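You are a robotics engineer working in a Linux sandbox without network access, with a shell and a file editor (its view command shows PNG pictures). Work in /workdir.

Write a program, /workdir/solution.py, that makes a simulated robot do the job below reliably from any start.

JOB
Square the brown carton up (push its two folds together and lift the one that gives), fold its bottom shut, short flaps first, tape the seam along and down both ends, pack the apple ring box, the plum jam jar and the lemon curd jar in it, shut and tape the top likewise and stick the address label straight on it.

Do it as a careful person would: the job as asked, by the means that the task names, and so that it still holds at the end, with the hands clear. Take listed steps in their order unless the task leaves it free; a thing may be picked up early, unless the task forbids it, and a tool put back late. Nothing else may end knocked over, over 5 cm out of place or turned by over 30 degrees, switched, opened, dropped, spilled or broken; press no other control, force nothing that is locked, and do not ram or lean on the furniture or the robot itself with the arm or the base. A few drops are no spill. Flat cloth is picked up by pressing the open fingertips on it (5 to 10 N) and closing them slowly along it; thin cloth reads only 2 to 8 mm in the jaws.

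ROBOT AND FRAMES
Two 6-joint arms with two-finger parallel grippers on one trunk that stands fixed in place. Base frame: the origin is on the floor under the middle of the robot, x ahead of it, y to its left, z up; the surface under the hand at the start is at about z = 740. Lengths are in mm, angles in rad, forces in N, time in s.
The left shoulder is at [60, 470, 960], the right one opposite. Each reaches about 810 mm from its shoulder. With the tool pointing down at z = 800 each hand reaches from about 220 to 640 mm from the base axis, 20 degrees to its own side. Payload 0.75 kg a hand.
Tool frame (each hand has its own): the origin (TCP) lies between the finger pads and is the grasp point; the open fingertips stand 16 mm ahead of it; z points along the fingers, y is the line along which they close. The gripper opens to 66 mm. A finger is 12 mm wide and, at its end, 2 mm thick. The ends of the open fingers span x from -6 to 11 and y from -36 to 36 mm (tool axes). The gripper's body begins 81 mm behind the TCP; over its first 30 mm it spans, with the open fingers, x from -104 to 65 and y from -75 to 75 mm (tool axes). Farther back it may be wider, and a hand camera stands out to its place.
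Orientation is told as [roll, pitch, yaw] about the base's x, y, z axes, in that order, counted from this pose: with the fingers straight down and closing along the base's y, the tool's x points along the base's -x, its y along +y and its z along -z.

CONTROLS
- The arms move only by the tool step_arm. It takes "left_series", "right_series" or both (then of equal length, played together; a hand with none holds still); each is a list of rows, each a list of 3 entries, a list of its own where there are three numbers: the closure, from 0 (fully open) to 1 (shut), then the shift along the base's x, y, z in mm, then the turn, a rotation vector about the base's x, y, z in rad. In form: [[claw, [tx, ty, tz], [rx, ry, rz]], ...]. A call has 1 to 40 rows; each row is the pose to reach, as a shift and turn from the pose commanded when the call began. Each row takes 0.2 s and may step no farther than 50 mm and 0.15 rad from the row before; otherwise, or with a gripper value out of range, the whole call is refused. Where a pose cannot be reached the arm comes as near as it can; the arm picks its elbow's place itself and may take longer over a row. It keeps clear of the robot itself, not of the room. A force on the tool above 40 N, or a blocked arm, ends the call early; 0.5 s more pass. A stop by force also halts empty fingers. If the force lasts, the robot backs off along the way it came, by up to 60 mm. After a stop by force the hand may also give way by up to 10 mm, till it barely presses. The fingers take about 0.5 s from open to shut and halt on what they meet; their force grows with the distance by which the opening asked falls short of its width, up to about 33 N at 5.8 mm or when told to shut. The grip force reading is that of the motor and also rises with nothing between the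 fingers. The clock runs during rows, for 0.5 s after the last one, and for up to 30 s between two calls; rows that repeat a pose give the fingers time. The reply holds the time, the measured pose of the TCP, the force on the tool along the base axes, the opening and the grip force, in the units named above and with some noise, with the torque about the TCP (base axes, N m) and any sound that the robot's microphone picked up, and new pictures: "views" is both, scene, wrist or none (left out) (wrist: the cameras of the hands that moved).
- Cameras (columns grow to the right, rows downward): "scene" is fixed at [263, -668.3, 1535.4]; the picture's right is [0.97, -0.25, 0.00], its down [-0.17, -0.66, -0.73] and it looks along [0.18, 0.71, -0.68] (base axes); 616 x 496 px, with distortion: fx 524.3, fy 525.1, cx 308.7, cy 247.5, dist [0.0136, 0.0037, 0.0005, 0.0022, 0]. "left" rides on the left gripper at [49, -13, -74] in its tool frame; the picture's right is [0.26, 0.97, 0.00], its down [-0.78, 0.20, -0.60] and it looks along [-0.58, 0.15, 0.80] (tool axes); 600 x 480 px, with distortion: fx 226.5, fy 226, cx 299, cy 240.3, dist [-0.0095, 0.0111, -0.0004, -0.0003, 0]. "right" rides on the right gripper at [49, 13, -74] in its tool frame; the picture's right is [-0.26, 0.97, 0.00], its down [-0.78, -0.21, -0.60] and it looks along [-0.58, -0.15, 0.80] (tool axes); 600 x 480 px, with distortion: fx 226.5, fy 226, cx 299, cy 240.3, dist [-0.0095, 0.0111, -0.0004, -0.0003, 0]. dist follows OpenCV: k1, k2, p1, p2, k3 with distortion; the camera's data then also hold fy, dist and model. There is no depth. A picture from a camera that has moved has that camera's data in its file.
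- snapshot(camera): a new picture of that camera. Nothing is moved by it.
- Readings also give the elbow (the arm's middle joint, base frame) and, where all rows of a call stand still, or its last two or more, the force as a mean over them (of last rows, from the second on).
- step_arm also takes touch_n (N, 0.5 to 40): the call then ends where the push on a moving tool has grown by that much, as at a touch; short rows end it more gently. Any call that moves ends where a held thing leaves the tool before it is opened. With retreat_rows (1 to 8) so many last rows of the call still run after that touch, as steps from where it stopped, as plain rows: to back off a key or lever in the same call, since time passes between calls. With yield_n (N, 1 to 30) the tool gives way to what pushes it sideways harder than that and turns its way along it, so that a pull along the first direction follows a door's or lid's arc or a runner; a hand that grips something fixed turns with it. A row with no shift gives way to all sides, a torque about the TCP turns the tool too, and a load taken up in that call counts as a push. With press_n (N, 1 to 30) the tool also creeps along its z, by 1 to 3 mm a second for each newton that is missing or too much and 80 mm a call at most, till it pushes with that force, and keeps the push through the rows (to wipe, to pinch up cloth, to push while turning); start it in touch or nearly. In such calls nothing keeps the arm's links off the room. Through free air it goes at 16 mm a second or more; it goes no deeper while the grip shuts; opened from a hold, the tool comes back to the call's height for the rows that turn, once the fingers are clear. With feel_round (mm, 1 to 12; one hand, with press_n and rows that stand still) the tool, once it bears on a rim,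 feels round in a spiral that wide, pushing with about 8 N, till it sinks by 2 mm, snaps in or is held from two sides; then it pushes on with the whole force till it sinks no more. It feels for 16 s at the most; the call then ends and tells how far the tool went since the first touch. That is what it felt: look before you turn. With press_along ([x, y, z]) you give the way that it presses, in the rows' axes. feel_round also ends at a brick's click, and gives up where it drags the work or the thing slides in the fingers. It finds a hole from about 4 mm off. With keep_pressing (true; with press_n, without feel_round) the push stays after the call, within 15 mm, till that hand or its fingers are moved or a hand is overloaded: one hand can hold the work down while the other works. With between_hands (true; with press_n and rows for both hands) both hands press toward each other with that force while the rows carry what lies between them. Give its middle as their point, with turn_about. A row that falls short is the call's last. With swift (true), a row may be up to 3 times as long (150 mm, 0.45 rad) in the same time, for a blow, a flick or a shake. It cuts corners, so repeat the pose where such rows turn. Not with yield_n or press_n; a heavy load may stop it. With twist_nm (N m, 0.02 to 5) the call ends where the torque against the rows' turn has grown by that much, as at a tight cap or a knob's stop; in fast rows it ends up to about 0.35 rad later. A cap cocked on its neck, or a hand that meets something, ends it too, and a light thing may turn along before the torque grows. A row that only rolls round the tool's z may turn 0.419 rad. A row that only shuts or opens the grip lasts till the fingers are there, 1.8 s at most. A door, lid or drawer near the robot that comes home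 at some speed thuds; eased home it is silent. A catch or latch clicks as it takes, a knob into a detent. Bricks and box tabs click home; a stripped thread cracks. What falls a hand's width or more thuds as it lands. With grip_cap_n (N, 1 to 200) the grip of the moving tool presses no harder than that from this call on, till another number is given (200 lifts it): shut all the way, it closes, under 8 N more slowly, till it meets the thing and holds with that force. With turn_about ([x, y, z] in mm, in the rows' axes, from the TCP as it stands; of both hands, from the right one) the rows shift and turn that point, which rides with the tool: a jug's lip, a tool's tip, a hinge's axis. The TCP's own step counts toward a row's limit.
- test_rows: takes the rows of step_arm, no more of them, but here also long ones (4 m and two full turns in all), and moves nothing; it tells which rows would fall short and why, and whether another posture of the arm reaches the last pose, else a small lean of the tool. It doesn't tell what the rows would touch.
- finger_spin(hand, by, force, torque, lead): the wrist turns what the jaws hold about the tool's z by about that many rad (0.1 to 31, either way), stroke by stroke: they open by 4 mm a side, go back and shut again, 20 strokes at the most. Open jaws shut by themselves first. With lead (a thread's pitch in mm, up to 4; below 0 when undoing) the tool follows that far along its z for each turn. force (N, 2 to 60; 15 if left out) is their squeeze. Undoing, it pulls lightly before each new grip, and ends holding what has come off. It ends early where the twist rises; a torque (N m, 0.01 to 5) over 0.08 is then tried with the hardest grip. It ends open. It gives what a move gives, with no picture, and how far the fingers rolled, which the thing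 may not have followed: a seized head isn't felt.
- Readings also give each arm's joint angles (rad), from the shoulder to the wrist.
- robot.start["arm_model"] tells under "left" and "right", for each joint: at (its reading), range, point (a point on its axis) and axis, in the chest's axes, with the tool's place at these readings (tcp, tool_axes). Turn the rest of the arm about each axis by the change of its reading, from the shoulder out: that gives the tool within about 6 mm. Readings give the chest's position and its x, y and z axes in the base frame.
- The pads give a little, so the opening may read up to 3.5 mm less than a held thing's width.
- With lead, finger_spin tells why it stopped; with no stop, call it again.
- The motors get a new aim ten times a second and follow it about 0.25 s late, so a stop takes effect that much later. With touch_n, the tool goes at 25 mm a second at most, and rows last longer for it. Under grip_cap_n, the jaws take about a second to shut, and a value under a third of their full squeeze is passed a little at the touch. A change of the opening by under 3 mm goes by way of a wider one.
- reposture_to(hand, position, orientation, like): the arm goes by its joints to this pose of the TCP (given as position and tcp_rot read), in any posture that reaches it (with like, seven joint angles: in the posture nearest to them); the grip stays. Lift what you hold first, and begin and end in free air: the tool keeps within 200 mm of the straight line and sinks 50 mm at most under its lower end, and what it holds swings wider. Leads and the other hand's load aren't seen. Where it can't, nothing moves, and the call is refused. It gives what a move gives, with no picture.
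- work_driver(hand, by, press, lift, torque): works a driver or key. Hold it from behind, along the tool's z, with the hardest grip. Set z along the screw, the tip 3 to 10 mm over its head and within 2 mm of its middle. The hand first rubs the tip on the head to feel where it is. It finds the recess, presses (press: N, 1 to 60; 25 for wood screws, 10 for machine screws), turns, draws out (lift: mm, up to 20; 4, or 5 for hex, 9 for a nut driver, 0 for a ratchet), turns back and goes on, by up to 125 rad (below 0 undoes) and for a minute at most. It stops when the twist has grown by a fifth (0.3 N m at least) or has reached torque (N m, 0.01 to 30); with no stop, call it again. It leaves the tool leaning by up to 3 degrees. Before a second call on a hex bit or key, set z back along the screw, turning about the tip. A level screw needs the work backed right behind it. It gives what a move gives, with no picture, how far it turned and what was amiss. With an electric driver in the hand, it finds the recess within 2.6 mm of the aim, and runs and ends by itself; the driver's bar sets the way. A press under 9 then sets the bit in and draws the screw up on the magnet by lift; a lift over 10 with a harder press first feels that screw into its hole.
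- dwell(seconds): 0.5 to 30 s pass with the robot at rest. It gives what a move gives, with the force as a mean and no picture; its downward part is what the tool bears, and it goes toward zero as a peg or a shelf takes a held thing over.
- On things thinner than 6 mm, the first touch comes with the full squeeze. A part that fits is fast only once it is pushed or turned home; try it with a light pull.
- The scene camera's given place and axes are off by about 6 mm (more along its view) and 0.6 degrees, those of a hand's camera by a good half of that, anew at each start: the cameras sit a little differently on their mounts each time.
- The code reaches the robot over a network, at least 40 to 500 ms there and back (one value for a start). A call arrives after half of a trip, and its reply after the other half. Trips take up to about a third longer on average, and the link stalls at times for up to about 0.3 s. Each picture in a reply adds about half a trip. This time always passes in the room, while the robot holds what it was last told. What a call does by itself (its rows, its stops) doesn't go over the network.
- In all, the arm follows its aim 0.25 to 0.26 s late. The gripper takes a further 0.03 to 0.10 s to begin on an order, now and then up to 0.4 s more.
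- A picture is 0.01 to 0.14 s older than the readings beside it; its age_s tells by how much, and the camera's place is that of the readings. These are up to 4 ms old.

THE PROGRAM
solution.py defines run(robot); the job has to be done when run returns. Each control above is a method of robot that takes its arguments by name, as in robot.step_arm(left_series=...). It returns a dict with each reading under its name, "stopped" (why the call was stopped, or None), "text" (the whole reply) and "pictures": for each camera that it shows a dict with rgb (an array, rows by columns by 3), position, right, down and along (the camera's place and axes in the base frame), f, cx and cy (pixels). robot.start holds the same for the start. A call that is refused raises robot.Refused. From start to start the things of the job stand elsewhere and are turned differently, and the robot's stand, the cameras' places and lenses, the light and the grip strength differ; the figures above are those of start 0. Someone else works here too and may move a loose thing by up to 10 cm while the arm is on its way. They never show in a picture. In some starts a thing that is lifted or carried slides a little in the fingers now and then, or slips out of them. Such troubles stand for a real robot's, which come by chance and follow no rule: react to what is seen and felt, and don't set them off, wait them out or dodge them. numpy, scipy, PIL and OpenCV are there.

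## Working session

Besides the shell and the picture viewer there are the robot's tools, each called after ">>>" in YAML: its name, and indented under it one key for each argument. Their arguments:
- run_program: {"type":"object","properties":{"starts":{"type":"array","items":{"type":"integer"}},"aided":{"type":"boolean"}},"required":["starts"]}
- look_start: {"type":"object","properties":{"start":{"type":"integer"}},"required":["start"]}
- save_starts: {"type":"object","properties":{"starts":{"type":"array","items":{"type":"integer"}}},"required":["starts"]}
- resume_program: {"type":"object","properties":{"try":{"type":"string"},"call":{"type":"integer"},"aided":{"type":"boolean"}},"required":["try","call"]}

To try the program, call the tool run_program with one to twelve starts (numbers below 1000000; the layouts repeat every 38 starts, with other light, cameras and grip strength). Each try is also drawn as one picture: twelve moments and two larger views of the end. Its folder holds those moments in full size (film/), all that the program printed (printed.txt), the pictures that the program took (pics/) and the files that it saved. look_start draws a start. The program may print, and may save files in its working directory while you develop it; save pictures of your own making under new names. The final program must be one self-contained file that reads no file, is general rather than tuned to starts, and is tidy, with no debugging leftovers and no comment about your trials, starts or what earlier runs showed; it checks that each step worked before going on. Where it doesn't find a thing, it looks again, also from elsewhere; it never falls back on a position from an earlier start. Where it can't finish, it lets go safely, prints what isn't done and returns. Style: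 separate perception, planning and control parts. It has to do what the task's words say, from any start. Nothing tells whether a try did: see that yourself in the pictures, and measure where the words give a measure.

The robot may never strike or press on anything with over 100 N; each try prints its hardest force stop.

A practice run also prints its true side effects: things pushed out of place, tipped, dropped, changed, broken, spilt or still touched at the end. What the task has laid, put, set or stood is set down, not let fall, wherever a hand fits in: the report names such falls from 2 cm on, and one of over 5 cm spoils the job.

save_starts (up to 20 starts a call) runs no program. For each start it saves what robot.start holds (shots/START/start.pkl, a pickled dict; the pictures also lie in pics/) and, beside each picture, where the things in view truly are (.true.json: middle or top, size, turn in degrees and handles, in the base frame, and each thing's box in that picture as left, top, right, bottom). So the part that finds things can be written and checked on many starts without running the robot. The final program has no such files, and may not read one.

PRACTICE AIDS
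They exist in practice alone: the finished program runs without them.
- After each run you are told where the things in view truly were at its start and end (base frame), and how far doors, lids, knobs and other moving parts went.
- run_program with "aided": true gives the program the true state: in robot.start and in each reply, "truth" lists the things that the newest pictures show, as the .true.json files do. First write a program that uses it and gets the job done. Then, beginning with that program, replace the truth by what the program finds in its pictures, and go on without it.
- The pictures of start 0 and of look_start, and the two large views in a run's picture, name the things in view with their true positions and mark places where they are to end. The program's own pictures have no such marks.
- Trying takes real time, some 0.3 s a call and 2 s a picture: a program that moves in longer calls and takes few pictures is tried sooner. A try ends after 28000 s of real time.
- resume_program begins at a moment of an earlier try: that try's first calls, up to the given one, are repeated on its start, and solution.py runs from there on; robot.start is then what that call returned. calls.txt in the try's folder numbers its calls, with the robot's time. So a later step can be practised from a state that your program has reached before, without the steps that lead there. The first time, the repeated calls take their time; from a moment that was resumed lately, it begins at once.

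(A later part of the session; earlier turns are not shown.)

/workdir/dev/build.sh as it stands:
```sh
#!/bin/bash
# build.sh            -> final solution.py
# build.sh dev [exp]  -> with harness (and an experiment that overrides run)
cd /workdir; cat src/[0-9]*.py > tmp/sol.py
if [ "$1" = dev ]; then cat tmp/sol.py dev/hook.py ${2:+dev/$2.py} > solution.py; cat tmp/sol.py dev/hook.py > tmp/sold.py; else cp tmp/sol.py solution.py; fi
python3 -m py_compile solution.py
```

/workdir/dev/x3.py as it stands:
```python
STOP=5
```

```bash
cd /workdir; echo 'STOP=99' > dev/x3.py; dev/build.sh dev x3; rm -rf tmp/src_072; cp -r src tmp/src_072
```

```text
(no output)
```

>>> run_program:
  starts: [45,46,51,52,61,62,53,55,70,68,74,40]
  aided: true

```text
start 45: the program ran to its end; ended at 262 s after 114 calls; force stops 0; side effects: pc carton right is still touched; pc carton back is still touched; pc carton left is still touched; picture: runs/072_start45/film.png
truly, at the start (base frame, mm): brown carton middle [403.0, -236.0, 744.0], turned -76.0 degrees; apple ring box middle [372.0, -45.0, 771.0], turned -176.0 degrees; brown carton inside top [362.0, -246.0, 825.0], turned -76.0 degrees; plum jam jar middle [436.0, 156.0, 775.0], turned -167.0 degrees; lemon curd jar middle [328.0, 61.0, 775.0], turned 164.0 degrees; address label middle [554.0, 100.0, 815.0], turned -87.0 degrees; brown carton left wall middle [397.0, -211.0, 750.0], turned to 2.0 degrees (shut 90.0, open 0.0); brown carton left bottom flap middle [314.0, -232.0, 750.0], turned to 0.0 degrees (shut 90.0, open 0.0); brown carton front bottom flap middle [317.0, -257.0, 744.0], turned to 0.0 degrees (shut 90.0, open 0.0); brown carton left top flap middle [479.0, -191.0, 750.0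], turned to 0.0 degrees (shut 90.0, open 0.0); brown carton front top flap middle [489.0, -215.0, 744.0], turned to 0.0 degrees (shut 90.0, open 0.0); brown carton back wall middle [441.0, -391.0, 753.0], turned to 178.0 degrees (shut 90.0, open 0.0); brown carton back bottom flap middle [355.0, -412.0, 753.0], turned to 0.0 degrees (shut 90.0, open 0.0); brown carton back top flap middle [527.0, -370.0, 753.0], turned to 0.0 degrees (shut 90.0, open 0.0); brown carton right wall middle [447.0, -416.0, 747.0], turned to 2.0 degrees (shut 90.0, open 0.0); brown carton right bottom flap middle [364.0, -436.0, 747.0], turned to -0.0 degrees (shut 90.0, open 0.0)
truly, at the end (base frame, mm): brown carton middle [395.0, -169.0, 749.0], turned -76.0 degrees; apple ring box middle [324.0, 141.0, 771.0], turned -180.0 degrees; brown carton inside top [353.0, -177.0, 830.0], turned -76.0 degrees; lemon curd jar middle [328.0, 61.0, 775.0], turned 164.0 degrees; address label middle [554.0, 100.0, 815.0], turned -87.0 degrees; brown carton left wall middle [384.0, -126.0, 801.0], turned to 37.8 degrees (shut 90.0, open 0.0); brown carton right wall middle [435.0, -332.0, 802.0], turned to 37.8 degrees (shut 90.0, open 0.0); brown carton back wall middle [424.0, -290.0, 854.0], turned to 142.2 degrees (shut 90.0, open 0.0); brown carton left top flap middle [467.0, -106.0, 802.0], turned to 0.0 degrees (shut 90.0, open 0.0); brown carton left bottom flap middle [302.0, -146.0, 800.0], turned to 0.0 degrees (shut 90.0, open 0.0); brown carton right bottom flap middle [352.0, -353.0, 801.0], turned to -0.0 degrees (shut 90.0, open 0.0); brown carton right top flap middle [517.0, -312.0, 803.0], turned to -0.0 degrees (shut 90.0, open 0.0); brown carton back bottom flap middle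 [337.0, -311.0, 853.0], turned to 0.0 degrees (shut 90.0, open 0.0); brown carton front top flap middle [482.0, -148.0, 750.0], turned to 0.1 degrees (shut 90.0, open 0.0); brown carton back top flap middle [510.0, -268.0, 855.0], turned to 0.0 degrees (shut 90.0, open 0.0); brown carton front bottom flap middle [309.0, -190.0, 748.0], turned to 0.1 degrees (shut 90.0, open 0.0)
truly, parts that move: brown carton left wall turns from 90 (shut) to 0 (open) degrees: 2 at the start, 2 to 40.7 on the way, 37.8 at the end; brown carton left bottom flap turns from 90 (shut) to 0 (open) degrees: 0 at the start, 0 to 0 on the way, 0 at the end; brown carton front bottom flap turns from 90 (shut) to 0 (open) degrees: 0 at the start, 0 to 0.1 on the way, 0.1 at the end; brown carton left top flap turns from 90 (shut) to 0 (open) degrees: 0 at the start, 0 to 0 on the way, 0 at the end; brown carton front top flap turns from 90 (shut) to 0 (open) degrees: 0 at the start, 0 to 0.1 on the way, 0.1 at the end; brown carton back wall turns from 90 (shut) to 0 (open) degrees: 178 at the start, 139.3 to 178 on the way, 142.2 at the end; brown carton back bottom flap turns from 90 (shut) to 0 (open) degrees: 0 at the start, 0 to 0 on the way, 0 at the end; brown carton back top flap turns from 90 (shut) to 0 (open) degrees: 0 at the start, 0 to 0 on the way, 0 at the end
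FAIL 2 #111 stopped in row 7 (left hand): the arm was blocked (hand on something outside); the commanded pose is square_up:1978/squeeze:1959/go:2592/go:1486/play:1516/send:1541

start 46: the program ran to its end; ended at 1289 s after 637 calls; force stops 0; side effects: pc carton is still touched; pc carton left top is still touched; pc carton right top is still touched; pc carton front top is still touched; picture: runs/072_start46/film.png
truly, at the start (base frame, mm): brown carton middle [507.0, -126.0, 744.0], turned -107.0 degrees; apple ring box middle [399.0, 90.0, 771.0], turned 47.0 degrees; brown carton inside top [467.0, -114.0, 825.0], turned -107.0 degrees; plum jam jar middle [368.0, 217.0, 775.0], turned -157.0 degrees; lemon curd jar middle [288.0, 28.0, 776.0], turned -69.0 degrees; address label middle [559.0, 118.0, 815.0], turned -82.0 degrees; brown carton back bottom flap middle [376.0, -253.0, 753.0], turned to 0.0 degrees (shut 90.0, open 0.0); brown carton front bottom flap middle [422.0, -100.0, 744.0], turned to 0.0 degrees (shut 90.0, open 0.0); brown carton left bottom flap middle [433.0, -77.0, 750.0], turned to 0.0 degrees (shut 90.0, open 0.0); brown carton back wall middle [461.0, -279.0, 753.0], turned to 178.0 degrees (shut 90.0, open 0.0); brown carton left wall middle [514.0, -102.0, 750.0], turned to 2.0 degrees (shut 90.0, open 0.0); brown carton back top flap middle [546.0, -304.0, 753.0], turned to 0.0 degrees (shut 90.0, open 0.0); brown carton front top flap middle [592.0, -151.0, 744.0], turned to 0.0 degrees (shut 90.0, open 0.0); brown carton left top flap middle [596.0, -126.0, 750.0], turned to 0.0 degrees (shut 90.0, open 0.0); blue tape gun middle [453.0, -519.0, 769.0], turned 17.0 degrees; label feeder middle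 [585.0, 122.0, 777.0], turned -82.0 degrees
truly, at the end (base frame, mm): brown carton middle [471.0, 18.0, 792.0], turned -30.0 degrees; apple ring box middle [401.0, -22.0, 780.0], turned 59.0 degrees; brown carton inside top [430.0, -53.0, 750.0], turned -30.0 degrees; plum jam jar middle [453.0, -112.0, 784.0], turned 11.0 degrees; lemon curd jar middle [489.0, -47.0, 784.0], turned -53.0 degrees; address label middle [559.0, 118.0, 815.0], turned -82.0 degrees; brown carton front top flap middle [458.0, -4.0, 871.0], turned to 39.5 degrees (shut 90.0, open 0.0); brown carton back top flap middle [394.0, -126.0, 881.0], turned to 0.0 degrees (shut 90.0, open 0.0); brown carton back wall middle [394.0, -126.0, 792.0], turned to 92.3 degrees (shut 90.0, open 0.0); brown carton right top flap middle [490.0, -89.0, 828.0], turned to 101.1 degrees (shut 90.0, open 0.0); brown carton left top flap middle [375.0, -19.0, 827.0], turned to 102.2 degrees (shut 90.0, open 0.0); brown carton back bottom flap middle [415.0, -91.0, 744.0], turned to 90.0 degrees (shut 90.0, open 0.0); brown carton right bottom flap middle [489.0, -89.0, 747.0], turned to 89.7 degrees (shut 90.0, open 0.0); brown carton left bottom flap middle [376.0, -20.0, 747.0], turned to 89.7 degrees (shut 90.0, open 0.0); brown carton front bottom flap middle [451.0, -17.0, 744.0], turned to 90.0 degrees (shut 90.0, open 0.0); brown carton left wall middle [340.0, -1.0, 792.0], turned to 87.7 degrees (shut 90.0, open 0.0)
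truly, parts that move: brown carton back bottom flap turns from 90 (shut) to 0 (open) degrees: 0 at the start, -2.9 to 90.3 on the way, 90 at the end; brown carton front bottom flap turns from 90 (shut) to 0 (open) degrees: 0 at the start, 0 to 90.3 on the way, 90 at the end; brown carton left bottom flap turns from 90 (shut) to 0 (open) degrees: 0 at the start, 0 to 109.9 on the way, 89.7 at the end; brown carton back wall turns from 90 (shut) to 0 (open) degrees: 178 at the start, 45 to 178 on the way, 92.3 at the end; brown carton left wall turns from 90 (shut) to 0 (open) degrees: 2 at the start, 2 to 135 on the way, 87.7 at the end; brown carton back top flap turns from 90 (shut) to 0 (open) degrees: 0 at the start, -0.1 to 9.9 on the way, 0 at the end; brown carton front top flap turns from 90 (shut) to 0 (open) degrees: 0 at the start, -4.1 to 40.4 on the way, 39.5 at the end; brown carton left top flap turns from 90 (shut) to 0 (open) degrees: 0 at the start, 0 to 106.9 on the way, 102.2 at the end
FAIL 9 #634 the left flap does not fold fold_shut:2113/fold_left_flap:2180/require:1616

start 51: the program ran to its end; ended at 1637 s after 824 calls; force stops 0; side effects: none; picture: runs/072_start51/film.png
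truly, at the start (base frame, mm): apple ring box middle [409.0, 88.0, 771.0], turned -177.0 degrees; brown carton inside top [426.0, -122.0, 825.0], turned -119.0 degrees; plum jam jar middle [569.0, 77.0, 775.0], turned 99.0 degrees; lemon curd jar middle [375.0, 177.0, 775.0], turned 158.0 degrees; address label middle [523.0, 194.0, 815.0], turned -92.0 degrees; label feeder middle [549.0, 193.0, 777.0], turned -92.0 degrees; brown carton back bottom flap middle [309.0, -240.0, 753.0], turned to 0.0 degrees (shut 90.0, open 0.0); brown carton left bottom flap middle [401.0, -80.0, 750.0], turned to 0.0 degrees (shut 90.0, open 0.0); brown carton front bottom flap middle [385.0, -100.0, 744.0], turned to 0.0 degrees (shut 90.0, open 0.0); brown carton right bottom flap middle [300.0, -264.0, 747.0], turned to -0.0 degrees (shut 90.0, open 0.0); brown carton back wall middle [386.0, -283.0, 753.0], turned to 178.0 degrees (shut 90.0, open 0.0); brown carton left wall middle [475.0, -120.0, 750.0], turned to 2.0 degrees (shut 90.0, open 0.0); brown carton right wall middle [374.0, -305.0, 747.0], turned to 2.0 degrees (shut 90.0, open 0.0); brown carton back top flap middle [464.0, -325.0, 753.0], turned to 0.0 degrees (shut 90.0, open 0.0); brown carton left top flap middle [550.0, -161.0, 750.0], turned to 0.0 degrees (shut 90.0, open 0.0); brown carton front top flap middle [541.0, -185.0, 744.0], turned to 0.0 degrees (shut 90.0, open 0.0)
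truly, at the end (base frame, mm): brown carton middle [471.0, 12.0, 792.0], turned -30.0 degrees; address label middle [453.0, -27.0, 842.0], turned -120.0 degrees; brown carton back top flap middle [415.0, -98.0, 840.0], turned to 89.7 degrees (shut 90.0, open 0.0); brown carton back wall middle [395.0, -133.0, 792.0], turned to 92.4 degrees (shut 90.0, open 0.0); brown carton left top flap middle [376.0, -26.0, 836.0], turned to 89.9 degrees (shut 90.0, open 0.0); brown carton left wall middle [340.0, -7.0, 792.0], turned to 87.6 degrees (shut 90.0, open 0.0); brown carton front top flap middle [450.0, -23.0, 840.0], turned to 90.2 degrees (shut 90.0, open 0.0); brown carton right top flap middle [489.0, -95.0, 836.0], turned to 89.9 degrees (shut 90.0, open 0.0)
truly, parts that move: brown carton back bottom flap turns from 90 (shut) to 0 (open) degrees: 0 at the start, -3.1 to 90.3 on the way, 90 at the end; brown carton left bottom flap turns from 90 (shut) to 0 (open) degrees: 0 at the start, 0 to 109.5 on the way, 89.7 at the end; brown carton front bottom flap turns from 90 (shut) to 0 (open) degrees: 0 at the start, 0 to 90.3 on the way, 90 at the end; brown carton right bottom flap turns from 90 (shut) to 0 (open) degrees: -0 at the start, -0 to 108.4 on the way, 89.7 at the end; brown carton back wall turns from 90 (shut) to 0 (open) degrees: 178 at the start, 45 to 178 on the way, 92.4 at the end; brown carton left wall turns from 90 (shut) to 0 (open) degrees: 2 at the start, 2 to 135 on the way, 87.6 at the end; brown carton right wall turns from 90 (shut) to 0 (open) degrees: 2 at the start, 2 to 135 on the way, 87.6 at the end; brown carton back top flap turns from 90 (shut) to 0 (open) degrees: 0 at the start, -0.2 to 90.3 on the way, 89.7 at the end
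done

start 52: the program ran to its end; ended at 327 s after 169 calls; force stops 0; side effects: pc carton left bottom is still touched; pc carton front bottom is still touched; pc carton right bottom is still touched; picture: runs/072_start52/film.png
truly, at the start (base frame, mm): brown carton middle [310.0, -99.0, 744.0], turned -86.0 degrees; apple ring box middle [557.0, 120.0, 771.0], turned -4.0 degrees; brown carton inside top [268.0, -102.0, 825.0], turned -86.0 degrees; plum jam jar middle [385.0, 111.0, 775.0], turned -140.0 degrees; lemon curd jar middle [293.0, 236.0, 775.0], turned 172.0 degrees; address label middle [431.0, 233.0, 815.0], turned -74.0 degrees; brown carton left wall middle [308.0, -74.0, 750.0], turned to 2.0 degrees (shut 90.0, open 0.0); brown carton left bottom flap middle [223.0, -80.0, 750.0], turned to 0.0 degrees (shut 90.0, open 0.0); brown carton front bottom flap middle [221.0, -105.0, 744.0], turned to 0.0 degrees (shut 90.0, open 0.0); brown carton left top flap middle [393.0, -68.0, 750.0], turned to 0.0 degrees (shut 90.0, open 0.0); brown carton front top flap middle [398.0, -93.0, 744.0], turned to 0.0 degrees (shut 90.0, open 0.0); brown carton back wall middle [321.0, -259.0, 753.0], turned to 178.0 degrees (shut 90.0, open 0.0); brown carton back bottom flap middle [233.0, -265.0, 753.0], turned to 0.0 degrees (shut 90.0, open 0.0); label feeder middle [456.0, 240.0, 777.0], turned -74.0 degrees; brown carton back top flap middle [410.0, -252.0, 753.0], turned to 0.0 degrees (shut 90.0, open 0.0); brown carton right wall middle [323.0, -284.0, 747.0], turned to 2.0 degrees (shut 90.0, open 0.0)
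truly, at the end (base frame, mm): brown carton middle [392.0, -55.0, 871.0], turned 160.0 degrees; apple ring box middle [557.0, 120.0, 771.0], turned -4.0 degrees; brown carton inside top [364.0, -132.0, 912.0], turned 160.0 degrees; lemon curd jar middle [293.0, 236.0, 775.0], turned 172.0 degrees; address label middle [431.0, 233.0, 815.0], turned -74.0 degrees; brown carton front bottom flap middle [384.0, -79.0, 951.0], turned to 37.8 degrees (shut 90.0, open 0.0); brown carton left bottom flap middle [427.0, -154.0, 899.0], turned to 112.1 degrees (shut 90.0, open 0.0); brown carton back wall middle [331.0, -207.0, 870.0], turned to 92.1 degrees (shut 90.0, open 0.0); brown carton right bottom flap middle [298.0, -110.0, 907.0], turned to 100.4 degrees (shut 90.0, open 0.0); brown carton back bottom flap middle [331.0, -208.0, 959.0], turned to -1.4 degrees (shut 90.0, open 0.0); brown carton left wall middle [462.0, -168.0, 870.0], turned to 87.9 degrees (shut 90.0, open 0.0); brown carton right wall middle [261.0, -95.0, 870.0], turned to 87.9 degrees (shut 90.0, open 0.0); brown carton back top flap middle [333.0, -201.0, 782.0], turned to 8.8 degrees (shut 90.0, open 0.0); brown carton left top flap middle [462.0, -168.0, 785.0], turned to 0.0 degrees (shut 90.0, open 0.0); brown carton front top flap middle [394.0, -51.0, 782.0], turned to -6.2 degrees (shut 90.0, open 0.0); brown carton right top flap middle [261.0, -95.0, 785.0], turned to 0.2 degrees (shut 90.0, open 0.0)
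truly, parts that move: brown carton left wall turns from 90 (shut) to 0 (open) degrees: 2 at the start, 2 to 135 on the way, 87.9 at the end; brown carton left bottom flap turns from 90 (shut) to 0 (open) degrees: 0 at the start, 0 to 112.2 on the way, 112.1 at the end; brown carton front bottom flap turns from 90 (shut) to 0 (open) degrees: 0 at the start, 0 to 39.9 on the way, 37.8 at the end; brown carton left top flap turns from 90 (shut) to 0 (open) degrees: 0 at the start, 0 to 0.1 on the way, 0 at the end; brown carton front top flap turns from 90 (shut) to 0 (open) degrees: 0 at the start, -6.2 to 0.5 on the way, -6.2 at the end; brown carton back wall turns from 90 (shut) to 0 (open) degrees: 178 at the start, 45 to 178 on the way, 92.1 at the end; brown carton back bottom flap turns from 90 (shut) to 0 (open) degrees: 0 at the start, -1.8 to 0 on the way, -1.4 at the end; brown carton back top flap turns from 90 (shut) to 0 (open) degrees: 0 at the start, 0 to 8.8 on the way, 8.8 at the end
FAIL 4 #166 the left flap does not fold fold_shut:2113/fold_left_flap:2180/require:1616

start 61: the program ran to its end; ended at 244 s after 112 calls; force stops 0; side effects: pc carton right is still touched; pc carton back is still touched; pc carton left is still touched; picture: runs/072_start61/film.png
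truly, at the start (base frame, mm): brown carton middle [522.0, -217.0, 744.0], turned -90.0 degrees; apple ring box middle [599.0, -63.0, 772.0], turned 172.0 degrees; brown carton inside top [480.0, -217.0, 825.0], turned -90.0 degrees; plum jam jar middle [540.0, 155.0, 775.0], turned -87.0 degrees; lemon curd jar middle [399.0, 158.0, 775.0], turned -88.0 degrees; address label middle [632.0, 88.0, 815.0], turned -90.0 degrees; brown carton left bottom flap middle [437.0, -192.0, 750.0], turned to 0.0 degrees (shut 90.0, open 0.0); brown carton front bottom flap middle [433.0, -217.0, 744.0], turned to 0.0 degrees (shut 90.0, open 0.0); brown carton back bottom flap middle [433.0, -377.0, 753.0], turned to 0.0 degrees (shut 90.0, open 0.0); brown carton right bottom flap middle [437.0, -402.0, 747.0], turned to -0.0 degrees (shut 90.0, open 0.0); brown carton left wall middle [522.0, -192.0, 750.0], turned to 2.0 degrees (shut 90.0, open 0.0); brown carton back wall middle [522.0, -377.0, 753.0], turned to 178.0 degrees (shut 90.0, open 0.0); brown carton right wall middle [522.0, -402.0, 747.0], turned to 2.0 degrees (shut 90.0, open 0.0); label feeder middle [658.0, 88.0, 777.0], turned -90.0 degrees; brown carton left top flap middle [607.0, -192.0, 750.0], turned to 0.0 degrees (shut 90.0, open 0.0); brown carton front top flap middle [611.0, -217.0, 744.0], turned to 0.0 degrees (shut 90.0, open 0.0)
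truly, at the end (base frame, mm): brown carton middle [438.0, -134.0, 749.0], turned -90.0 degrees; apple ring box middle [469.0, 131.0, 771.0], turned -91.0 degrees; brown carton inside top [394.0, -132.0, 829.0], turned -90.0 degrees; plum jam jar middle [540.0, 155.0, 775.0], turned -87.0 degrees; lemon curd jar middle [399.0, 158.0, 775.0], turned -88.0 degrees; address label middle [632.0, 88.0, 815.0], turned -90.0 degrees; brown carton left wall middle [437.0, -89.0, 800.0], turned to 38.1 degrees (shut 90.0, open 0.0); brown carton right wall middle [438.0, -301.0, 803.0], turned to 38.1 degrees (shut 90.0, open 0.0); brown carton left top flap middle [521.0, -88.0, 802.0], turned to 0.0 degrees (shut 90.0, open 0.0); brown carton back wall middle [437.0, -256.0, 855.0], turned to 141.9 degrees (shut 90.0, open 0.0); brown carton right top flap middle [523.0, -300.0, 805.0], turned to -0.0 degrees (shut 90.0, open 0.0); brown carton left bottom flap middle [352.0, -90.0, 798.0], turned to 0.0 degrees (shut 90.0, open 0.0); brown carton right bottom flap middle [353.0, -302.0, 802.0], turned to -0.0 degrees (shut 90.0, open 0.0); brown carton back top flap middle [526.0, -255.0, 857.0], turned to 0.0 degrees (shut 90.0, open 0.0); brown carton front top flap middle [527.0, -133.0, 750.0], turned to 0.1 degrees (shut 90.0, open 0.0); brown carton front bottom flap middle [349.0, -134.0, 747.0], turned to 0.1 degrees (shut 90.0, open 0.0)
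truly, parts that move: brown carton left bottom flap turns from 90 (shut) to 0 (open) degrees: 0 at the start, 0 to 0 on the way, 0 at the end; brown carton front bottom flap turns from 90 (shut) to 0 (open) degrees: 0 at the start, 0 to 0.1 on the way, 0.1 at the end; brown carton back bottom flap turns from 90 (shut) to 0 (open) degrees: 0 at the start, 0 to 0 on the way, 0 at the end; brown carton right bottom flap turns from 90 (shut) to 0 (open) degrees: -0 at the start, -0 to -0 on the way, -0 at the end; brown carton left wall turns from 90 (shut) to 0 (open) degrees: 2 at the start, 2 to 41.4 on the way, 38.1 at the end; brown carton back wall turns from 90 (shut) to 0 (open) degrees: 178 at the start, 138.6 to 178 on the way, 141.9 at the end; brown carton right wall turns from 90 (shut) to 0 (open) degrees: 2 at the start, 2 to 41.4 on the way, 38.1 at the end; brown carton left top flap turns from 90 (shut) to 0 (open) degrees: 0 at the start, 0 to 0 on the way, 0 at the end
FAIL 2 #109 stopped in row 6 (left hand): the arm was blocked (hand on something outside); the commanded pose is square_up:1978/squeeze:1959/go:2592/go:1486/play:1516/send:1541

start 62: the program ran to its end; ended at 633 s after 278 calls; force stops 0; side effects: pc gun is still touched; picture: runs/072_start62/film.png
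truly, at the start (base frame, mm): brown carton middle [364.0, -50.0, 744.0], turned -89.0 degrees; apple ring box middle [395.0, 256.0, 771.0], turned -85.0 degrees; brown carton inside top [321.0, -51.0, 825.0], turned -89.0 degrees; plum jam jar middle [504.0, 176.0, 775.0], turned -47.0 degrees; lemon curd jar middle [286.0, 241.0, 775.0], turned -112.0 degrees; address label middle [513.0, 293.0, 815.0], turned -83.0 degrees; brown carton left wall middle [363.0, -25.0, 750.0], turned to 2.0 degrees (shut 90.0, open 0.0); brown carton left bottom flap middle [278.0, -27.0, 750.0], turned to 0.0 degrees (shut 90.0, open 0.0); label feeder middle [538.0, 296.0, 777.0], turned -83.0 degrees; brown carton front bottom flap middle [275.0, -52.0, 744.0], turned to 0.0 degrees (shut 90.0, open 0.0); brown carton left top flap middle [448.0, -23.0, 750.0], turned to 0.0 degrees (shut 90.0, open 0.0); brown carton front top flap middle [452.0, -48.0, 744.0], turned to 0.0 degrees (shut 90.0, open 0.0); brown carton back wall middle [367.0, -210.0, 753.0], turned to 178.0 degrees (shut 90.0, open 0.0); brown carton back bottom flap middle [278.0, -212.0, 753.0], turned to 0.0 degrees (shut 90.0, open 0.0); brown carton back top flap middle [456.0, -208.0, 753.0], turned to 0.0 degrees (shut 90.0, open 0.0); leaflet middle [738.0, -28.0, 873.0], turned -98.0 degrees
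truly, at the end (base frame, mm): brown carton middle [400.0, -63.0, 871.0], turned 160.0 degrees; apple ring box middle [395.0, 256.0, 771.0], turned -85.0 degrees; brown carton inside top [372.0, -140.0, 913.0], turned 160.0 degrees; plum jam jar middle [504.0, 176.0, 775.0], turned -47.0 degrees; address label middle [513.0, 293.0, 815.0], turned -83.0 degrees; blue tape gun middle [459.0, -437.0, 829.0], turned -7.0 degrees; brown carton front bottom flap middle [386.0, -101.0, 919.0], turned to 90.3 degrees (shut 90.0, open 0.0); brown carton right bottom flap middle [306.0, -117.0, 915.0], turned to 90.0 degrees (shut 90.0, open 0.0); brown carton left bottom flap middle [432.0, -160.0, 915.0], turned to 90.0 degrees (shut 90.0, open 0.0); brown carton back bottom flap middle [352.0, -176.0, 919.0], turned to 90.0 degrees (shut 90.0, open 0.0); brown carton right wall middle [269.0, -101.0, 871.0], turned to 87.6 degrees (shut 90.0, open 0.0); brown carton front top flap middle [400.0, -62.0, 782.0], turned to -0.5 degrees (shut 90.0, open 0.0); brown carton left wall middle [469.0, -176.0, 871.0], turned to 87.6 degrees (shut 90.0, open 0.0); brown carton back wall middle [338.0, -214.0, 871.0], turned to 92.4 degrees (shut 90.0, open 0.0); brown carton back top flap middle [338.0, -213.0, 782.0], turned to 1.4 degrees (shut 90.0, open 0.0); brown carton right top flap middle [269.0, -101.0, 786.0], turned to 0.2 degrees (shut 90.0, open 0.0)
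truly, parts that move: brown carton left wall turns from 90 (shut) to 0 (open) degrees: 2 at the start, 2 to 135 on the way, 87.6 at the end; brown carton left bottom flap turns from 90 (shut) to 0 (open) degrees: 0 at the start, 0 to 114 on the way, 90 at the end; brown carton front bottom flap turns from 90 (shut) to 0 (open) degrees: 0 at the start, -0.3 to 90.3 on the way, 90.3 at the end; brown carton left top flap turns from 90 (shut) to 0 (open) degrees: 0 at the start, 0 to 0.1 on the way, 0 at the end; brown carton front top flap turns from 90 (shut) to 0 (open) degrees: 0 at the start, -3.7 to 1.3 on the way, -0.5 at the end; brown carton back wall turns from 90 (shut) to 0 (open) degrees: 178 at the start, 45 to 178 on the way, 92.4 at the end; brown carton back bottom flap turns from 90 (shut) to 0 (open) degrees: 0 at the start, -2.2 to 90.3 on the way, 90 at the end; brown carton back top flap turns from 90 (shut) to 0 (open) degrees: 0 at the start, -0.2 to 8 on the way, 1.4 at the end
FAIL 5 #275 the right hand cannot get to [ 411. -449.  806.] tape:2234/put_gun_back:2304/go:1399/go:2592/go:1484

start 53: the program ran to its end; ended at 135 s after 49 calls; force stops 0; side effects: none; picture: runs/072_start53/film.png
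truly, at the start (base frame, mm): apple ring box middle [410.0, 172.0, 771.0], turned 173.0 degrees; brown carton inside top [456.0, -167.0, 825.0], turned -104.0 degrees; plum jam jar middle [418.0, 60.0, 775.0], turned -163.0 degrees; lemon curd jar middle [329.0, 23.0, 775.0], turned 147.0 degrees; address label middle [556.0, 98.0, 815.0], turned -96.0 degrees; brown carton back bottom flap middle [372.0, -311.0, 753.0], turned to 0.0 degrees (shut 90.0, open 0.0); brown carton front bottom flap middle [410.0, -156.0, 744.0], turned to 0.0 degrees (shut 90.0, open 0.0); brown carton left bottom flap middle [420.0, -132.0, 750.0], turned to 0.0 degrees (shut 90.0, open 0.0); brown carton back wall middle [458.0, -332.0, 753.0], turned to 178.0 degrees (shut 90.0, open 0.0); label feeder middle [582.0, 95.0, 777.0], turned -96.0 degrees; brown carton left wall middle [503.0, -153.0, 750.0], turned to 2.0 degrees (shut 90.0, open 0.0); brown carton back top flap middle [544.0, -354.0, 753.0], turned to 0.0 degrees (shut 90.0, open 0.0); brown carton left top flap middle [585.0, -173.0, 750.0], turned to 0.0 degrees (shut 90.0, open 0.0); brown carton front top flap middle [583.0, -198.0, 744.0], turned to 0.0 degrees (shut 90.0, open 0.0)
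truly, at the end (base frame, mm): brown carton middle [497.0, -177.0, 744.0], turned -104.0 degrees; apple ring box middle [410.0, 172.0, 771.0], turned 173.0 degrees; brown carton inside top [456.0, -167.0, 825.0], turned -104.0 degrees; plum jam jar middle [418.0, 60.0, 775.0], turned -163.0 degrees; lemon curd jar middle [329.0, 23.0, 775.0], turned 147.0 degrees; address label middle [556.0, 98.0, 815.0], turned -96.0 degrees; brown carton back bottom flap middle [372.0, -311.0, 753.0], turned to 0.0 degrees (shut 90.0, open 0.0); brown carton right bottom flap middle [370.0, -336.0, 747.0], turned to -0.0 degrees (shut 90.0, open 0.0); brown carton front bottom flap middle [410.0, -156.0, 744.0], turned to 0.0 degrees (shut 90.0, open 0.0); brown carton left bottom flap middle [420.0, -132.0, 750.0], turned to 0.0 degrees (shut 90.0, open 0.0); brown carton back wall middle [458.0, -332.0, 753.0], turned to 178.0 degrees (shut 90.0, open 0.0); brown carton left wall middle [503.0, -153.0, 750.0], turned to 2.0 degrees (shut 90.0, open 0.0)
truly, parts that move: brown carton back bottom flap turns from 90 (shut) to 0 (open) degrees: 0 at the start, 0 to 0 on the way, 0 at the end; brown carton front bottom flap turns from 90 (shut) to 0 (open) degrees: 0 at the start, 0 to 0 on the way, 0 at the end; brown carton left bottom flap turns from 90 (shut) to 0 (open) degrees: 0 at the start, 0 to 0 on the way, 0 at the end; brown carton back wall turns from 90 (shut) to 0 (open) degrees: 178 at the start, 178 to 178 on the way, 178 at the end; brown carton left wall turns from 90 (shut) to 0 (open) degrees: 2 at the start, 2 to 2 on the way, 2 at the end; brown carton back top flap turns from 90 (shut) to 0 (open) degrees: 0 at the start, 0 to 0 on the way, 0 at the end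; brown carton left top flap turns from 90 (shut) to 0 (open) degrees: 0 at the start, 0 to 0 on the way, 0 at the end; brown carton front top flap turns from 90 (shut) to 0 (open) degrees: 0 at the start, 0 to 0 on the way, 0 at the end
FAIL 1 #46 there is no room to square the carton make_room:1906/require:1616

start 55: the program ran to its end; ended at 44 s after 21 calls; force stops 3, the hardest at 40 N; side effects: none; picture: runs/072_start55/film.png
truly, at the start (base frame, mm): apple ring box middle [443.0, 53.0, 771.0], turned 8.0 degrees; brown carton inside top [442.0, -177.0, 825.0], turned -79.0 degrees; plum jam jar middle [303.0, -45.0, 777.0], turned -4.0 degrees; lemon curd jar middle [423.0, 138.0, 775.0], turned -163.0 degrees; address label middle [603.0, 173.0, 815.0], turned -63.0 degrees; brown carton left bottom flap middle [395.0, -161.0, 750.0], turned to 0.0 degrees (shut 90.0, open 0.0); brown carton front bottom flap middle [396.0, -186.0, 744.0], turned to 0.0 degrees (shut 90.0, open 0.0); brown carton left wall middle [478.0, -144.0, 750.0], turned to 2.0 degrees (shut 90.0, open 0.0); brown carton back bottom flap middle [427.0, -343.0, 753.0], turned to 0.0 degrees (shut 90.0, open 0.0); brown carton right bottom flap middle [436.0, -367.0, 747.0], turned to -0.0 degrees (shut 90.0, open 0.0); brown carton back wall middle [514.0, -326.0, 753.0], turned to 178.0 degrees (shut 90.0, open 0.0); brown carton left top flap middle [562.0, -128.0, 750.0], turned to 0.0 degrees (shut 90.0, open 0.0); brown carton front top flap middle [570.0, -152.0, 744.0], turned to 0.0 degrees (shut 90.0, open 0.0); brown carton right wall middle [519.0, -351.0, 747.0], turned to 2.0 degrees (shut 90.0, open 0.0); brown carton back top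 flap middle [601.0, -309.0, 753.0], turned to 0.0 degrees (shut 90.0, open 0.0); brown carton right top flap middle [602.0, -334.0, 747.0], turned to -0.0 degrees (shut 90.0, open 0.0)
truly, at the end (base frame, mm): brown carton middle [483.0, -169.0, 744.0], turned -79.0 degrees; apple ring box middle [443.0, 53.0, 771.0], turned 8.0 degrees; brown carton inside top [442.0, -177.0, 825.0], turned -79.0 degrees; plum jam jar middle [303.0, -45.0, 777.0], turned -4.0 degrees; lemon curd jar middle [423.0, 138.0, 775.0], turned -163.0 degrees; address label middle [603.0, 173.0, 815.0], turned -63.0 degrees; brown carton left wall middle [478.0, -144.0, 750.0], turned to 2.0 degrees (shut 90.0, open 0.0); brown carton left top flap middle [562.0, -128.0, 750.0], turned to 0.0 degrees (shut 90.0, open 0.0); brown carton left bottom flap middle [395.0, -161.0, 750.0], turned to 0.0 degrees (shut 90.0, open 0.0); brown carton front top flap middle [570.0, -152.0, 744.0], turned to 0.0 degrees (shut 90.0, open 0.0); label feeder middle [626.0, 185.0, 777.0], turned -63.0 degrees; brown carton front bottom flap middle [396.0, -186.0, 744.0], turned to 0.0 degrees (shut 90.0, open 0.0); leaflet middle [785.0, -158.0, 873.0], turned -85.0 degrees; brown carton back wall middle [514.0, -326.0, 753.0], turned to 178.0 degrees (shut 90.0, open 0.0); brown carton back top flap middle [601.0, -309.0, 753.0], turned to 0.0 degrees (shut 90.0, open 0.0); brown carton back bottom flap middle [427.0, -343.0, 753.0], turned to 0.0 degrees (shut 90.0, open 0.0)
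truly, parts that move: brown carton left bottom flap turns from 90 (shut) to 0 (open) degrees: 0 at the start, 0 to 0 on the way, 0 at the end; brown carton front bottom flap turns from 90 (shut) to 0 (open) degrees: 0 at the start, 0 to 0 on the way, 0 at the end; brown carton left wall turns from 90 (shut) to 0 (open) degrees: 2 at the start, 2 to 2 on the way, 2 at the end; brown carton back bottom flap turns from 90 (shut) to 0 (open) degrees: 0 at the start, 0 to 0 on the way, 0 at the end; brown carton right bottom flap turns from 90 (shut) to 0 (open) degrees: -0 at the start, -0 to -0 on the way, -0 at the end; brown carton back wall turns from 90 (shut) to 0 (open) degrees: 178 at the start, 178 to 178 on the way, 178 at the end; brown carton left top flap turns from 90 (shut) to 0 (open) degrees: 0 at the start, 0 to 0 on the way, 0 at the end; brown carton front top flap turns from 90 (shut) to 0 (open) degrees: 0 at the start, 0 to 0 on the way, 0 at the end
FAIL 0 #18 stopped in row 3 (left hand): the force on the tool passed its limit at 40 N (the readings are from  survey:1685/tour:1668/travel:1556/follow:1576/swing:1590/play:1516/send:1541

start 70: the program ran to its end; ended at 761 s after 382 calls; force stops 1, the hardest at 40 N; side effects: pc carton back bottom is still touched; pc carton front bottom is still touched; picture: runs/072_start70/film.png
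truly, at the start (base frame, mm): brown carton middle [507.0, -144.0, 744.0], turned -93.0 degrees; apple ring box middle [581.0, 86.0, 771.0], turned 175.0 degrees; brown carton inside top [465.0, -142.0, 825.0], turned -93.0 degrees; plum jam jar middle [444.0, 78.0, 775.0], turned -3.0 degrees; lemon curd jar middle [356.0, 179.0, 775.0], turned -140.0 degrees; address label middle [524.0, 207.0, 815.0], turned -97.0 degrees; brown carton left bottom flap middle [424.0, -115.0, 750.0], turned to 0.0 degrees (shut 90.0, open 0.0); brown carton front bottom flap middle [419.0, -140.0, 744.0], turned to 0.0 degrees (shut 90.0, open 0.0); brown carton left wall middle [508.0, -119.0, 750.0], turned to 2.0 degrees (shut 90.0, open 0.0); brown carton back bottom flap middle [412.0, -300.0, 753.0], turned to 0.0 degrees (shut 90.0, open 0.0); brown carton back wall middle [500.0, -303.0, 753.0], turned to 178.0 degrees (shut 90.0, open 0.0); brown carton left top flap middle [593.0, -122.0, 750.0], turned to 0.0 degrees (shut 90.0, open 0.0); brown carton front top flap middle [596.0, -148.0, 744.0], turned to 0.0 degrees (shut 90.0, open 0.0); brown carton back top flap middle [589.0, -307.0, 753.0], turned to 0.0 degrees (shut 90.0, open 0.0); blue tape gun middle [478.0, -522.0, 769.0], turned 6.0 degrees; label feeder middle [549.0, 203.0, 777.0], turned -97.0 degrees
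truly, at the end (base frame, mm): brown carton middle [386.0, -59.0, 871.0], turned 157.0 degrees; apple ring box middle [581.0, 86.0, 771.0], turned 175.0 degrees; brown carton inside top [355.0, -135.0, 913.0], turned 157.0 degrees; plum jam jar middle [336.0, 258.0, 775.0], turned -12.0 degrees; lemon curd jar middle [356.0, 179.0, 775.0], turned -140.0 degrees; address label middle [524.0, 207.0, 815.0], turned -97.0 degrees; brown carton right bottom flap middle [290.0, -110.0, 916.0], turned to 89.5 degrees (shut 90.0, open 0.0); brown carton back bottom flap middle [333.0, -171.0, 926.0], turned to 80.3 degrees (shut 90.0, open 0.0); brown carton front bottom flap middle [371.0, -96.0, 925.0], turned to 81.1 degrees (shut 90.0, open 0.0); blue tape gun middle [497.0, -523.0, 769.0], turned -6.0 degrees; brown carton right wall middle [253.0, -93.0, 871.0], turned to 87.6 degrees (shut 90.0, open 0.0); brown carton back wall middle [318.0, -208.0, 871.0], turned to 92.4 degrees (shut 90.0, open 0.0); brown carton right top flap middle [254.0, -92.0, 786.0], turned to 0.1 degrees (shut 90.0, open 0.0); brown carton back top flap middle [318.0, -207.0, 782.0], turned to 1.4 degrees (shut 90.0, open 0.0); brown carton front top flap middle [387.0, -59.0, 782.0], turned to -0.9 degrees (shut 90.0, open 0.0); yellow t-shirt middle [521.0, -823.0, 770.0]
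truly, parts that move: brown carton left bottom flap turns from 90 (shut) to 0 (open) degrees: 0 at the start, 0 to 113.6 on the way, 89.6 at the end; brown carton front bottom flap turns from 90 (shut) to 0 (open) degrees: 0 at the start, -1.6 to 90.3 on the way, 81.1 at the end; brown carton left wall turns from 90 (shut) to 0 (open) degrees: 2 at the start, 2 to 135 on the way, 87.6 at the end; brown carton back bottom flap turns from 90 (shut) to 0 (open) degrees: 0 at the start, -0.2 to 90.3 on the way, 80.3 at the end; brown carton back wall turns from 90 (shut) to 0 (open) degrees: 178 at the start, 45 to 178 on the way, 92.4 at the end; brown carton left top flap turns from 90 (shut) to 0 (open) degrees: 0 at the start, 0 to 0 on the way, 0 at the end; brown carton front top flap turns from 90 (shut) to 0 (open) degrees: 0 at the start, -3 to 0.9 on the way, -0.9 at the end; brown carton back top flap turns from 90 (shut) to 0 (open) degrees: 0 at the start, 0 to 9.2 on the way, 1.4 at the end
FAIL 5 #379 the tape gun does not stay in its place tape:2232/take_gun:2264/reach_for_gun:2260

start 68: the program ran to its end; ended at 992 s after 604 calls; force stops 0; side effects: none; picture: runs/072_start68/film.png
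truly, at the start (base frame, mm): brown carton middle [373.0, -182.0, 744.0], turned -72.0 degrees; apple ring box middle [494.0, 55.0, 771.0], turned 11.0 degrees; brown carton inside top [333.0, -194.0, 825.0], turned -72.0 degrees; plum jam jar middle [311.0, 75.0, 775.0], turned 139.0 degrees; lemon curd jar middle [418.0, 152.0, 775.0], turned 107.0 degrees; address label middle [607.0, 61.0, 815.0], turned -104.0 degrees; brown carton left wall middle [365.0, -158.0, 750.0], turned to 2.0 degrees (shut 90.0, open 0.0); brown carton left bottom flap middle [285.0, -184.0, 750.0], turned to 0.0 degrees (shut 90.0, open 0.0); brown carton front bottom flap middle [289.0, -209.0, 744.0], turned to 0.0 degrees (shut 90.0, open 0.0); brown carton left top flap middle [446.0, -131.0, 750.0], turned to 0.0 degrees (shut 90.0, open 0.0); brown carton back wall middle [422.0, -334.0, 753.0], turned to 178.0 degrees (shut 90.0, open 0.0); brown carton front top flap middle [458.0, -154.0, 744.0], turned to 0.0 degrees (shut 90.0, open 0.0); brown carton back bottom flap middle [338.0, -361.0, 753.0], turned to 0.0 degrees (shut 90.0, open 0.0); brown carton back top flap middle [507.0, -306.0, 753.0], turned to 0.0 degrees (shut 90.0, open 0.0); label feeder middle [632.0, 55.0, 777.0], turned -104.0 degrees
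truly, at the end (base frame, mm): brown carton middle [388.0, -65.0, 792.0], turned 0.0 degrees; apple ring box middle [494.0, 55.0, 771.0], turned 11.0 degrees; plum jam jar middle [433.0, -113.0, 784.0], turned 168.0 degrees; lemon curd jar middle [418.0, 152.0, 775.0], turned 107.0 degrees; address label middle [607.0, 61.0, 815.0], turned -104.0 degrees; brown carton left top flap middle [284.0, -146.0, 877.0], turned to 0.0 degrees (shut 90.0, open 0.0); brown carton front top flap middle [388.0, -64.0, 881.0], turned to -0.1 degrees (shut 90.0, open 0.0); brown carton back top flap middle [394.0, -228.0, 881.0], turned to 0.6 degrees (shut 90.0, open 0.0); brown carton left wall middle [284.0, -146.0, 792.0], turned to 87.6 degrees (shut 90.0, open 0.0); label feeder middle [632.0, 55.0, 777.0], turned -104.0 degrees; brown carton front bottom flap middle [388.0, -105.0, 744.0], turned to 90.1 degrees (shut 90.0, open 0.0); brown carton right top flap middle [497.0, -146.0, 877.0], turned to 0.1 degrees (shut 90.0, open 0.0); brown carton left bottom flap middle [325.0, -145.0, 748.0], turned to 89.8 degrees (shut 90.0, open 0.0); brown carton right wall middle [498.0, -147.0, 792.0], turned to 87.6 degrees (shut 90.0, open 0.0); brown carton back wall middle [394.0, -228.0, 792.0], turned to 92.4 degrees (shut 90.0, open 0.0); brown carton right bottom flap middle [457.0, -148.0, 748.0], turned to 89.8 degrees (shut 90.0, open 0.0)
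truly, parts that move: brown carton left wall turns from 90 (shut) to 0 (open) degrees: 2 at the start, 2 to 135 on the way, 87.6 at the end; brown carton left bottom flap turns from 90 (shut) to 0 (open) degrees: 0 at the start, 0 to 109.7 on the way, 89.8 at the end; brown carton front bottom flap turns from 90 (shut) to 0 (open) degrees: 0 at the start, 0 to 90.3 on the way, 90.1 at the end; brown carton left top flap turns from 90 (shut) to 0 (open) degrees: 0 at the start, 0 to 0 on the way, 0 at the end; brown carton back wall turns from 90 (shut) to 0 (open) degrees: 178 at the start, 45 to 178 on the way, 92.4 at the end; brown carton front top flap turns from 90 (shut) to 0 (open) degrees: 0 at the start, -4.5 to 0.3 on the way, -0.1 at the end; brown carton back bottom flap turns from 90 (shut) to 0 (open) degrees: 0 at the start, 0 to 90.3 on the way, 89.9 at the end; brown carton back top flap turns from 90 (shut) to 0 (open) degrees: 0 at the start, -0.1 to 7.8 on the way, 0.6 at the end
FAIL 8 #601 the goods could not be picked up pack_goods:1875

start 74: the program ran to its end; ended at 310 s after 151 calls; force stops 0; side effects: pc carton is still touched; pc carton left bottom is still touched; pc carton right bottom is still touched; pc carton front bottom is still touched; picture: runs/072_start74/film.png
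truly, at the start (base frame, mm): brown carton middle [404.0, -86.0, 744.0], turned -82.0 degrees; apple ring box middle [491.0, 197.0, 771.0], turned -78.0 degrees; brown carton inside top [363.0, -92.0, 825.0], turned -82.0 degrees; plum jam jar middle [371.0, 259.0, 775.0], turned -71.0 degrees; lemon curd jar middle [632.0, 130.0, 775.0], turned -108.0 degrees; address label middle [625.0, 253.0, 815.0], turned -92.0 degrees; brown carton left bottom flap middle [317.0, -73.0, 750.0], turned to 0.0 degrees (shut 90.0, open 0.0); brown carton front bottom flap middle [316.0, -98.0, 744.0], turned to 0.0 degrees (shut 90.0, open 0.0); brown carton left wall middle [401.0, -61.0, 750.0], turned to 2.0 degrees (shut 90.0, open 0.0); label feeder middle [651.0, 252.0, 777.0], turned -92.0 degrees; brown carton back bottom flap middle [338.0, -257.0, 753.0], turned to 0.0 degrees (shut 90.0, open 0.0); brown carton right bottom flap middle [346.0, -281.0, 747.0], turned to -0.0 degrees (shut 90.0, open 0.0); brown carton back wall middle [426.0, -245.0, 753.0], turned to 178.0 degrees (shut 90.0, open 0.0); brown carton left top flap middle [485.0, -50.0, 750.0], turned to 0.0 degrees (shut 90.0, open 0.0); brown carton front top flap middle [492.0, -74.0, 744.0], turned to 0.0 degrees (shut 90.0, open 0.0); brown carton right wall middle [430.0, -270.0, 747.0], turned to 2.0 degrees (shut 90.0, open 0.0)
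truly, at the end (base frame, mm): brown carton middle [398.0, -64.0, 870.0], turned 159.0 degrees; apple ring box middle [491.0, 197.0, 771.0], turned -78.0 degrees; brown carton inside top [368.0, -141.0, 912.0], turned 159.0 degrees; lemon curd jar middle [632.0, 130.0, 775.0], turned -108.0 degrees; address label middle [625.0, 253.0, 815.0], turned -92.0 degrees; brown carton front bottom flap middle [389.0, -88.0, 950.0], turned to 38.1 degrees (shut 90.0, open 0.0); brown carton right bottom flap middle [301.0, -116.0, 901.0], turned to 108.3 degrees (shut 90.0, open 0.0); brown carton left bottom flap middle [429.0, -163.0, 901.0], turned to 108.5 degrees (shut 90.0, open 0.0); brown carton back wall middle [332.0, -214.0, 869.0], turned to 92.5 degrees (shut 90.0, open 0.0); brown carton back bottom flap middle [332.0, -215.0, 958.0], turned to -1.0 degrees (shut 90.0, open 0.0); brown carton right wall middle [266.0, -100.0, 870.0], turned to 87.5 degrees (shut 90.0, open 0.0); brown carton left wall middle [465.0, -178.0, 870.0], turned to 87.5 degrees (shut 90.0, open 0.0); brown carton back top flap middle [336.0, -205.0, 781.0], turned to 12.7 degrees (shut 90.0, open 0.0); brown carton front top flap middle [400.0, -59.0, 782.0], turned to -6.8 degrees (shut 90.0, open 0.0); brown carton right top flap middle [266.0, -100.0, 785.0], turned to 0.3 degrees (shut 90.0, open 0.0); brown carton left top flap middle [465.0, -178.0, 785.0], turned to 0.1 degrees (shut 90.0, open 0.0)
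truly, parts that move: brown carton left bottom flap turns from 90 (shut) to 0 (open) degrees: 0 at the start, 0 to 110 on the way, 108.5 at the end; brown carton front bottom flap turns from 90 (shut) to 0 (open) degrees: 0 at the start, -0.2 to 40.2 on the way, 38.1 at the end; brown carton left wall turns from 90 (shut) to 0 (open) degrees: 2 at the start, 2 to 135 on the way, 87.5 at the end; brown carton back bottom flap turns from 90 (shut) to 0 (open) degrees: 0 at the start, -1 to 0 on the way, -1 at the end; brown carton right bottom flap turns from 90 (shut) to 0 (open) degrees: -0 at the start, -0 to 108.8 on the way, 108.3 at the end; brown carton back wall turns from 90 (shut) to 0 (open) degrees: 178 at the start, 45 to 178 on the way, 92.5 at the end; brown carton left top flap turns from 90 (shut) to 0 (open) degrees: 0 at the start, 0 to 0.1 on the way, 0.1 at the end; brown carton front top flap turns from 90 (shut) to 0 (open) degrees: 0 at the start, -6.8 to 3.4 on the way, -6.8 at the end
FAIL 4 #148 the left flap does not fold fold_shut:2113/fold_left_flap:2180/require:1616

start 40: the program ran to its end; ended at 426 s after 183 calls; force stops 1, the hardest at 40 N; side effects: pc carton is still touched; pc carton back bottom is still touched; picture: runs/072_start40/film.png
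truly, at the start (base frame, mm): apple ring box middle [487.0, 88.0, 771.0], turned -7.0 degrees; brown carton inside top [426.0, -141.0, 825.0], turned -106.0 degrees; plum jam jar middle [327.0, 144.0, 775.0], turned 47.0 degrees; lemon curd jar middle [599.0, 82.0, 775.0], turned -172.0 degrees; address label middle [511.0, 201.0, 815.0], turned -94.0 degrees; brown carton left bottom flap middle [392.0, -105.0, 750.0], turned to 0.0 degrees (shut 90.0, open 0.0); brown carton front bottom flap middle [381.0, -128.0, 744.0], turned to 0.0 degrees (shut 90.0, open 0.0); brown carton back bottom flap middle [337.0, -282.0, 753.0], turned to 0.0 degrees (shut 90.0, open 0.0); brown carton left wall middle [474.0, -129.0, 750.0], turned to 2.0 degrees (shut 90.0, open 0.0); brown carton right bottom flap middle [334.0, -307.0, 747.0], turned to -0.0 degrees (shut 90.0, open 0.0); brown carton back wall middle [423.0, -306.0, 753.0], turned to 178.0 degrees (shut 90.0, open 0.0); brown carton right wall middle [416.0, -331.0, 747.0], turned to 2.0 degrees (shut 90.0, open 0.0); brown carton left top flap middle [555.0, -152.0, 750.0], turned to 0.0 degrees (shut 90.0, open 0.0); brown carton front top flap middle [552.0, -177.0, 744.0], turned to 0.0 degrees (shut 90.0, open 0.0); brown carton back top flap middle [508.0, -331.0, 753.0], turned to 0.0 degrees (shut 90.0, open 0.0); label feeder middle [537.0, 199.0, 777.0], turned -94.0 degrees
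truly, at the end (base frame, mm): brown carton middle [394.0, -82.0, 871.0], turned 166.0 degrees; apple ring box middle [487.0, 88.0, 771.0], turned -7.0 degrees; plum jam jar middle [327.0, 144.0, 775.0], turned 47.0 degrees; lemon curd jar middle [599.0, 82.0, 775.0], turned -172.0 degrees; address label middle [511.0, 201.0, 815.0], turned -94.0 degrees; brown carton back bottom flap middle [355.0, -235.0, 959.0], turned to 8.9 degrees (shut 90.0, open 0.0); brown carton front bottom flap middle [392.0, -89.0, 959.0], turned to 9.3 degrees (shut 90.0, open 0.0); brown carton front top flap middle [394.0, -83.0, 782.0], turned to 1.1 degrees (shut 90.0, open 0.0); brown carton right bottom flap middle [308.0, -144.0, 926.0], turned to 74.2 degrees (shut 90.0, open 0.0); brown carton left bottom flap middle [439.0, -178.0, 926.0], turned to 74.3 degrees (shut 90.0, open 0.0); brown carton back wall middle [353.0, -241.0, 871.0], turned to 90.1 degrees (shut 90.0, open 0.0); brown carton right wall middle [270.0, -135.0, 871.0], turned to 89.9 degrees (shut 90.0, open 0.0); brown carton left wall middle [477.0, -188.0, 871.0], turned to 89.9 degrees (shut 90.0, open 0.0); brown carton right top flap middle [270.0, -135.0, 786.0], turned to 0.3 degrees (shut 90.0, open 0.0); brown carton left top flap middle [477.0, -188.0, 786.0], turned to 0.1 degrees (shut 90.0, open 0.0); brown carton back top flap middle [352.0, -243.0, 782.0], turned to -3.1 degrees (shut 90.0, open 0.0)
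truly, parts that move: brown carton left bottom flap turns from 90 (shut) to 0 (open) degrees: 0 at the start, 0 to 110.8 on the way, 74.3 at the end; brown carton front bottom flap turns from 90 (shut) to 0 (open) degrees: 0 at the start, -0.1 to 40.6 on the way, 9.3 at the end; brown carton back bottom flap turns from 90 (shut) to 0 (open) degrees: 0 at the start, -3.4 to 9.5 on the way, 8.9 at the end; brown carton left wall turns from 90 (shut) to 0 (open) degrees: 2 at the start, 2 to 135 on the way, 89.9 at the end; brown carton right bottom flap turns from 90 (shut) to 0 (open) degrees: -0 at the start, -0 to 109.4 on the way, 74.2 at the end; brown carton back wall turns from 90 (shut) to 0 (open) degrees: 178 at the start, 45 to 178 on the way, 90.1 at the end; brown carton right wall turns from 90 (shut) to 0 (open) degrees: 2 at the start, 2 to 135 on the way, 89.9 at the end; brown carton left top flap turns from 90 (shut) to 0 (open) degrees: 0 at the start, 0 to 0.1 on the way, 0.1 at the end
FAIL 4 #180 stopped in row 5 (right hand): the force on the tool passed its limit at 40 N (the readings are from fold_shut:2114/fold_right_flap:2200/go:1399/go:2592/go:1486/play:1516/send:1541
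```

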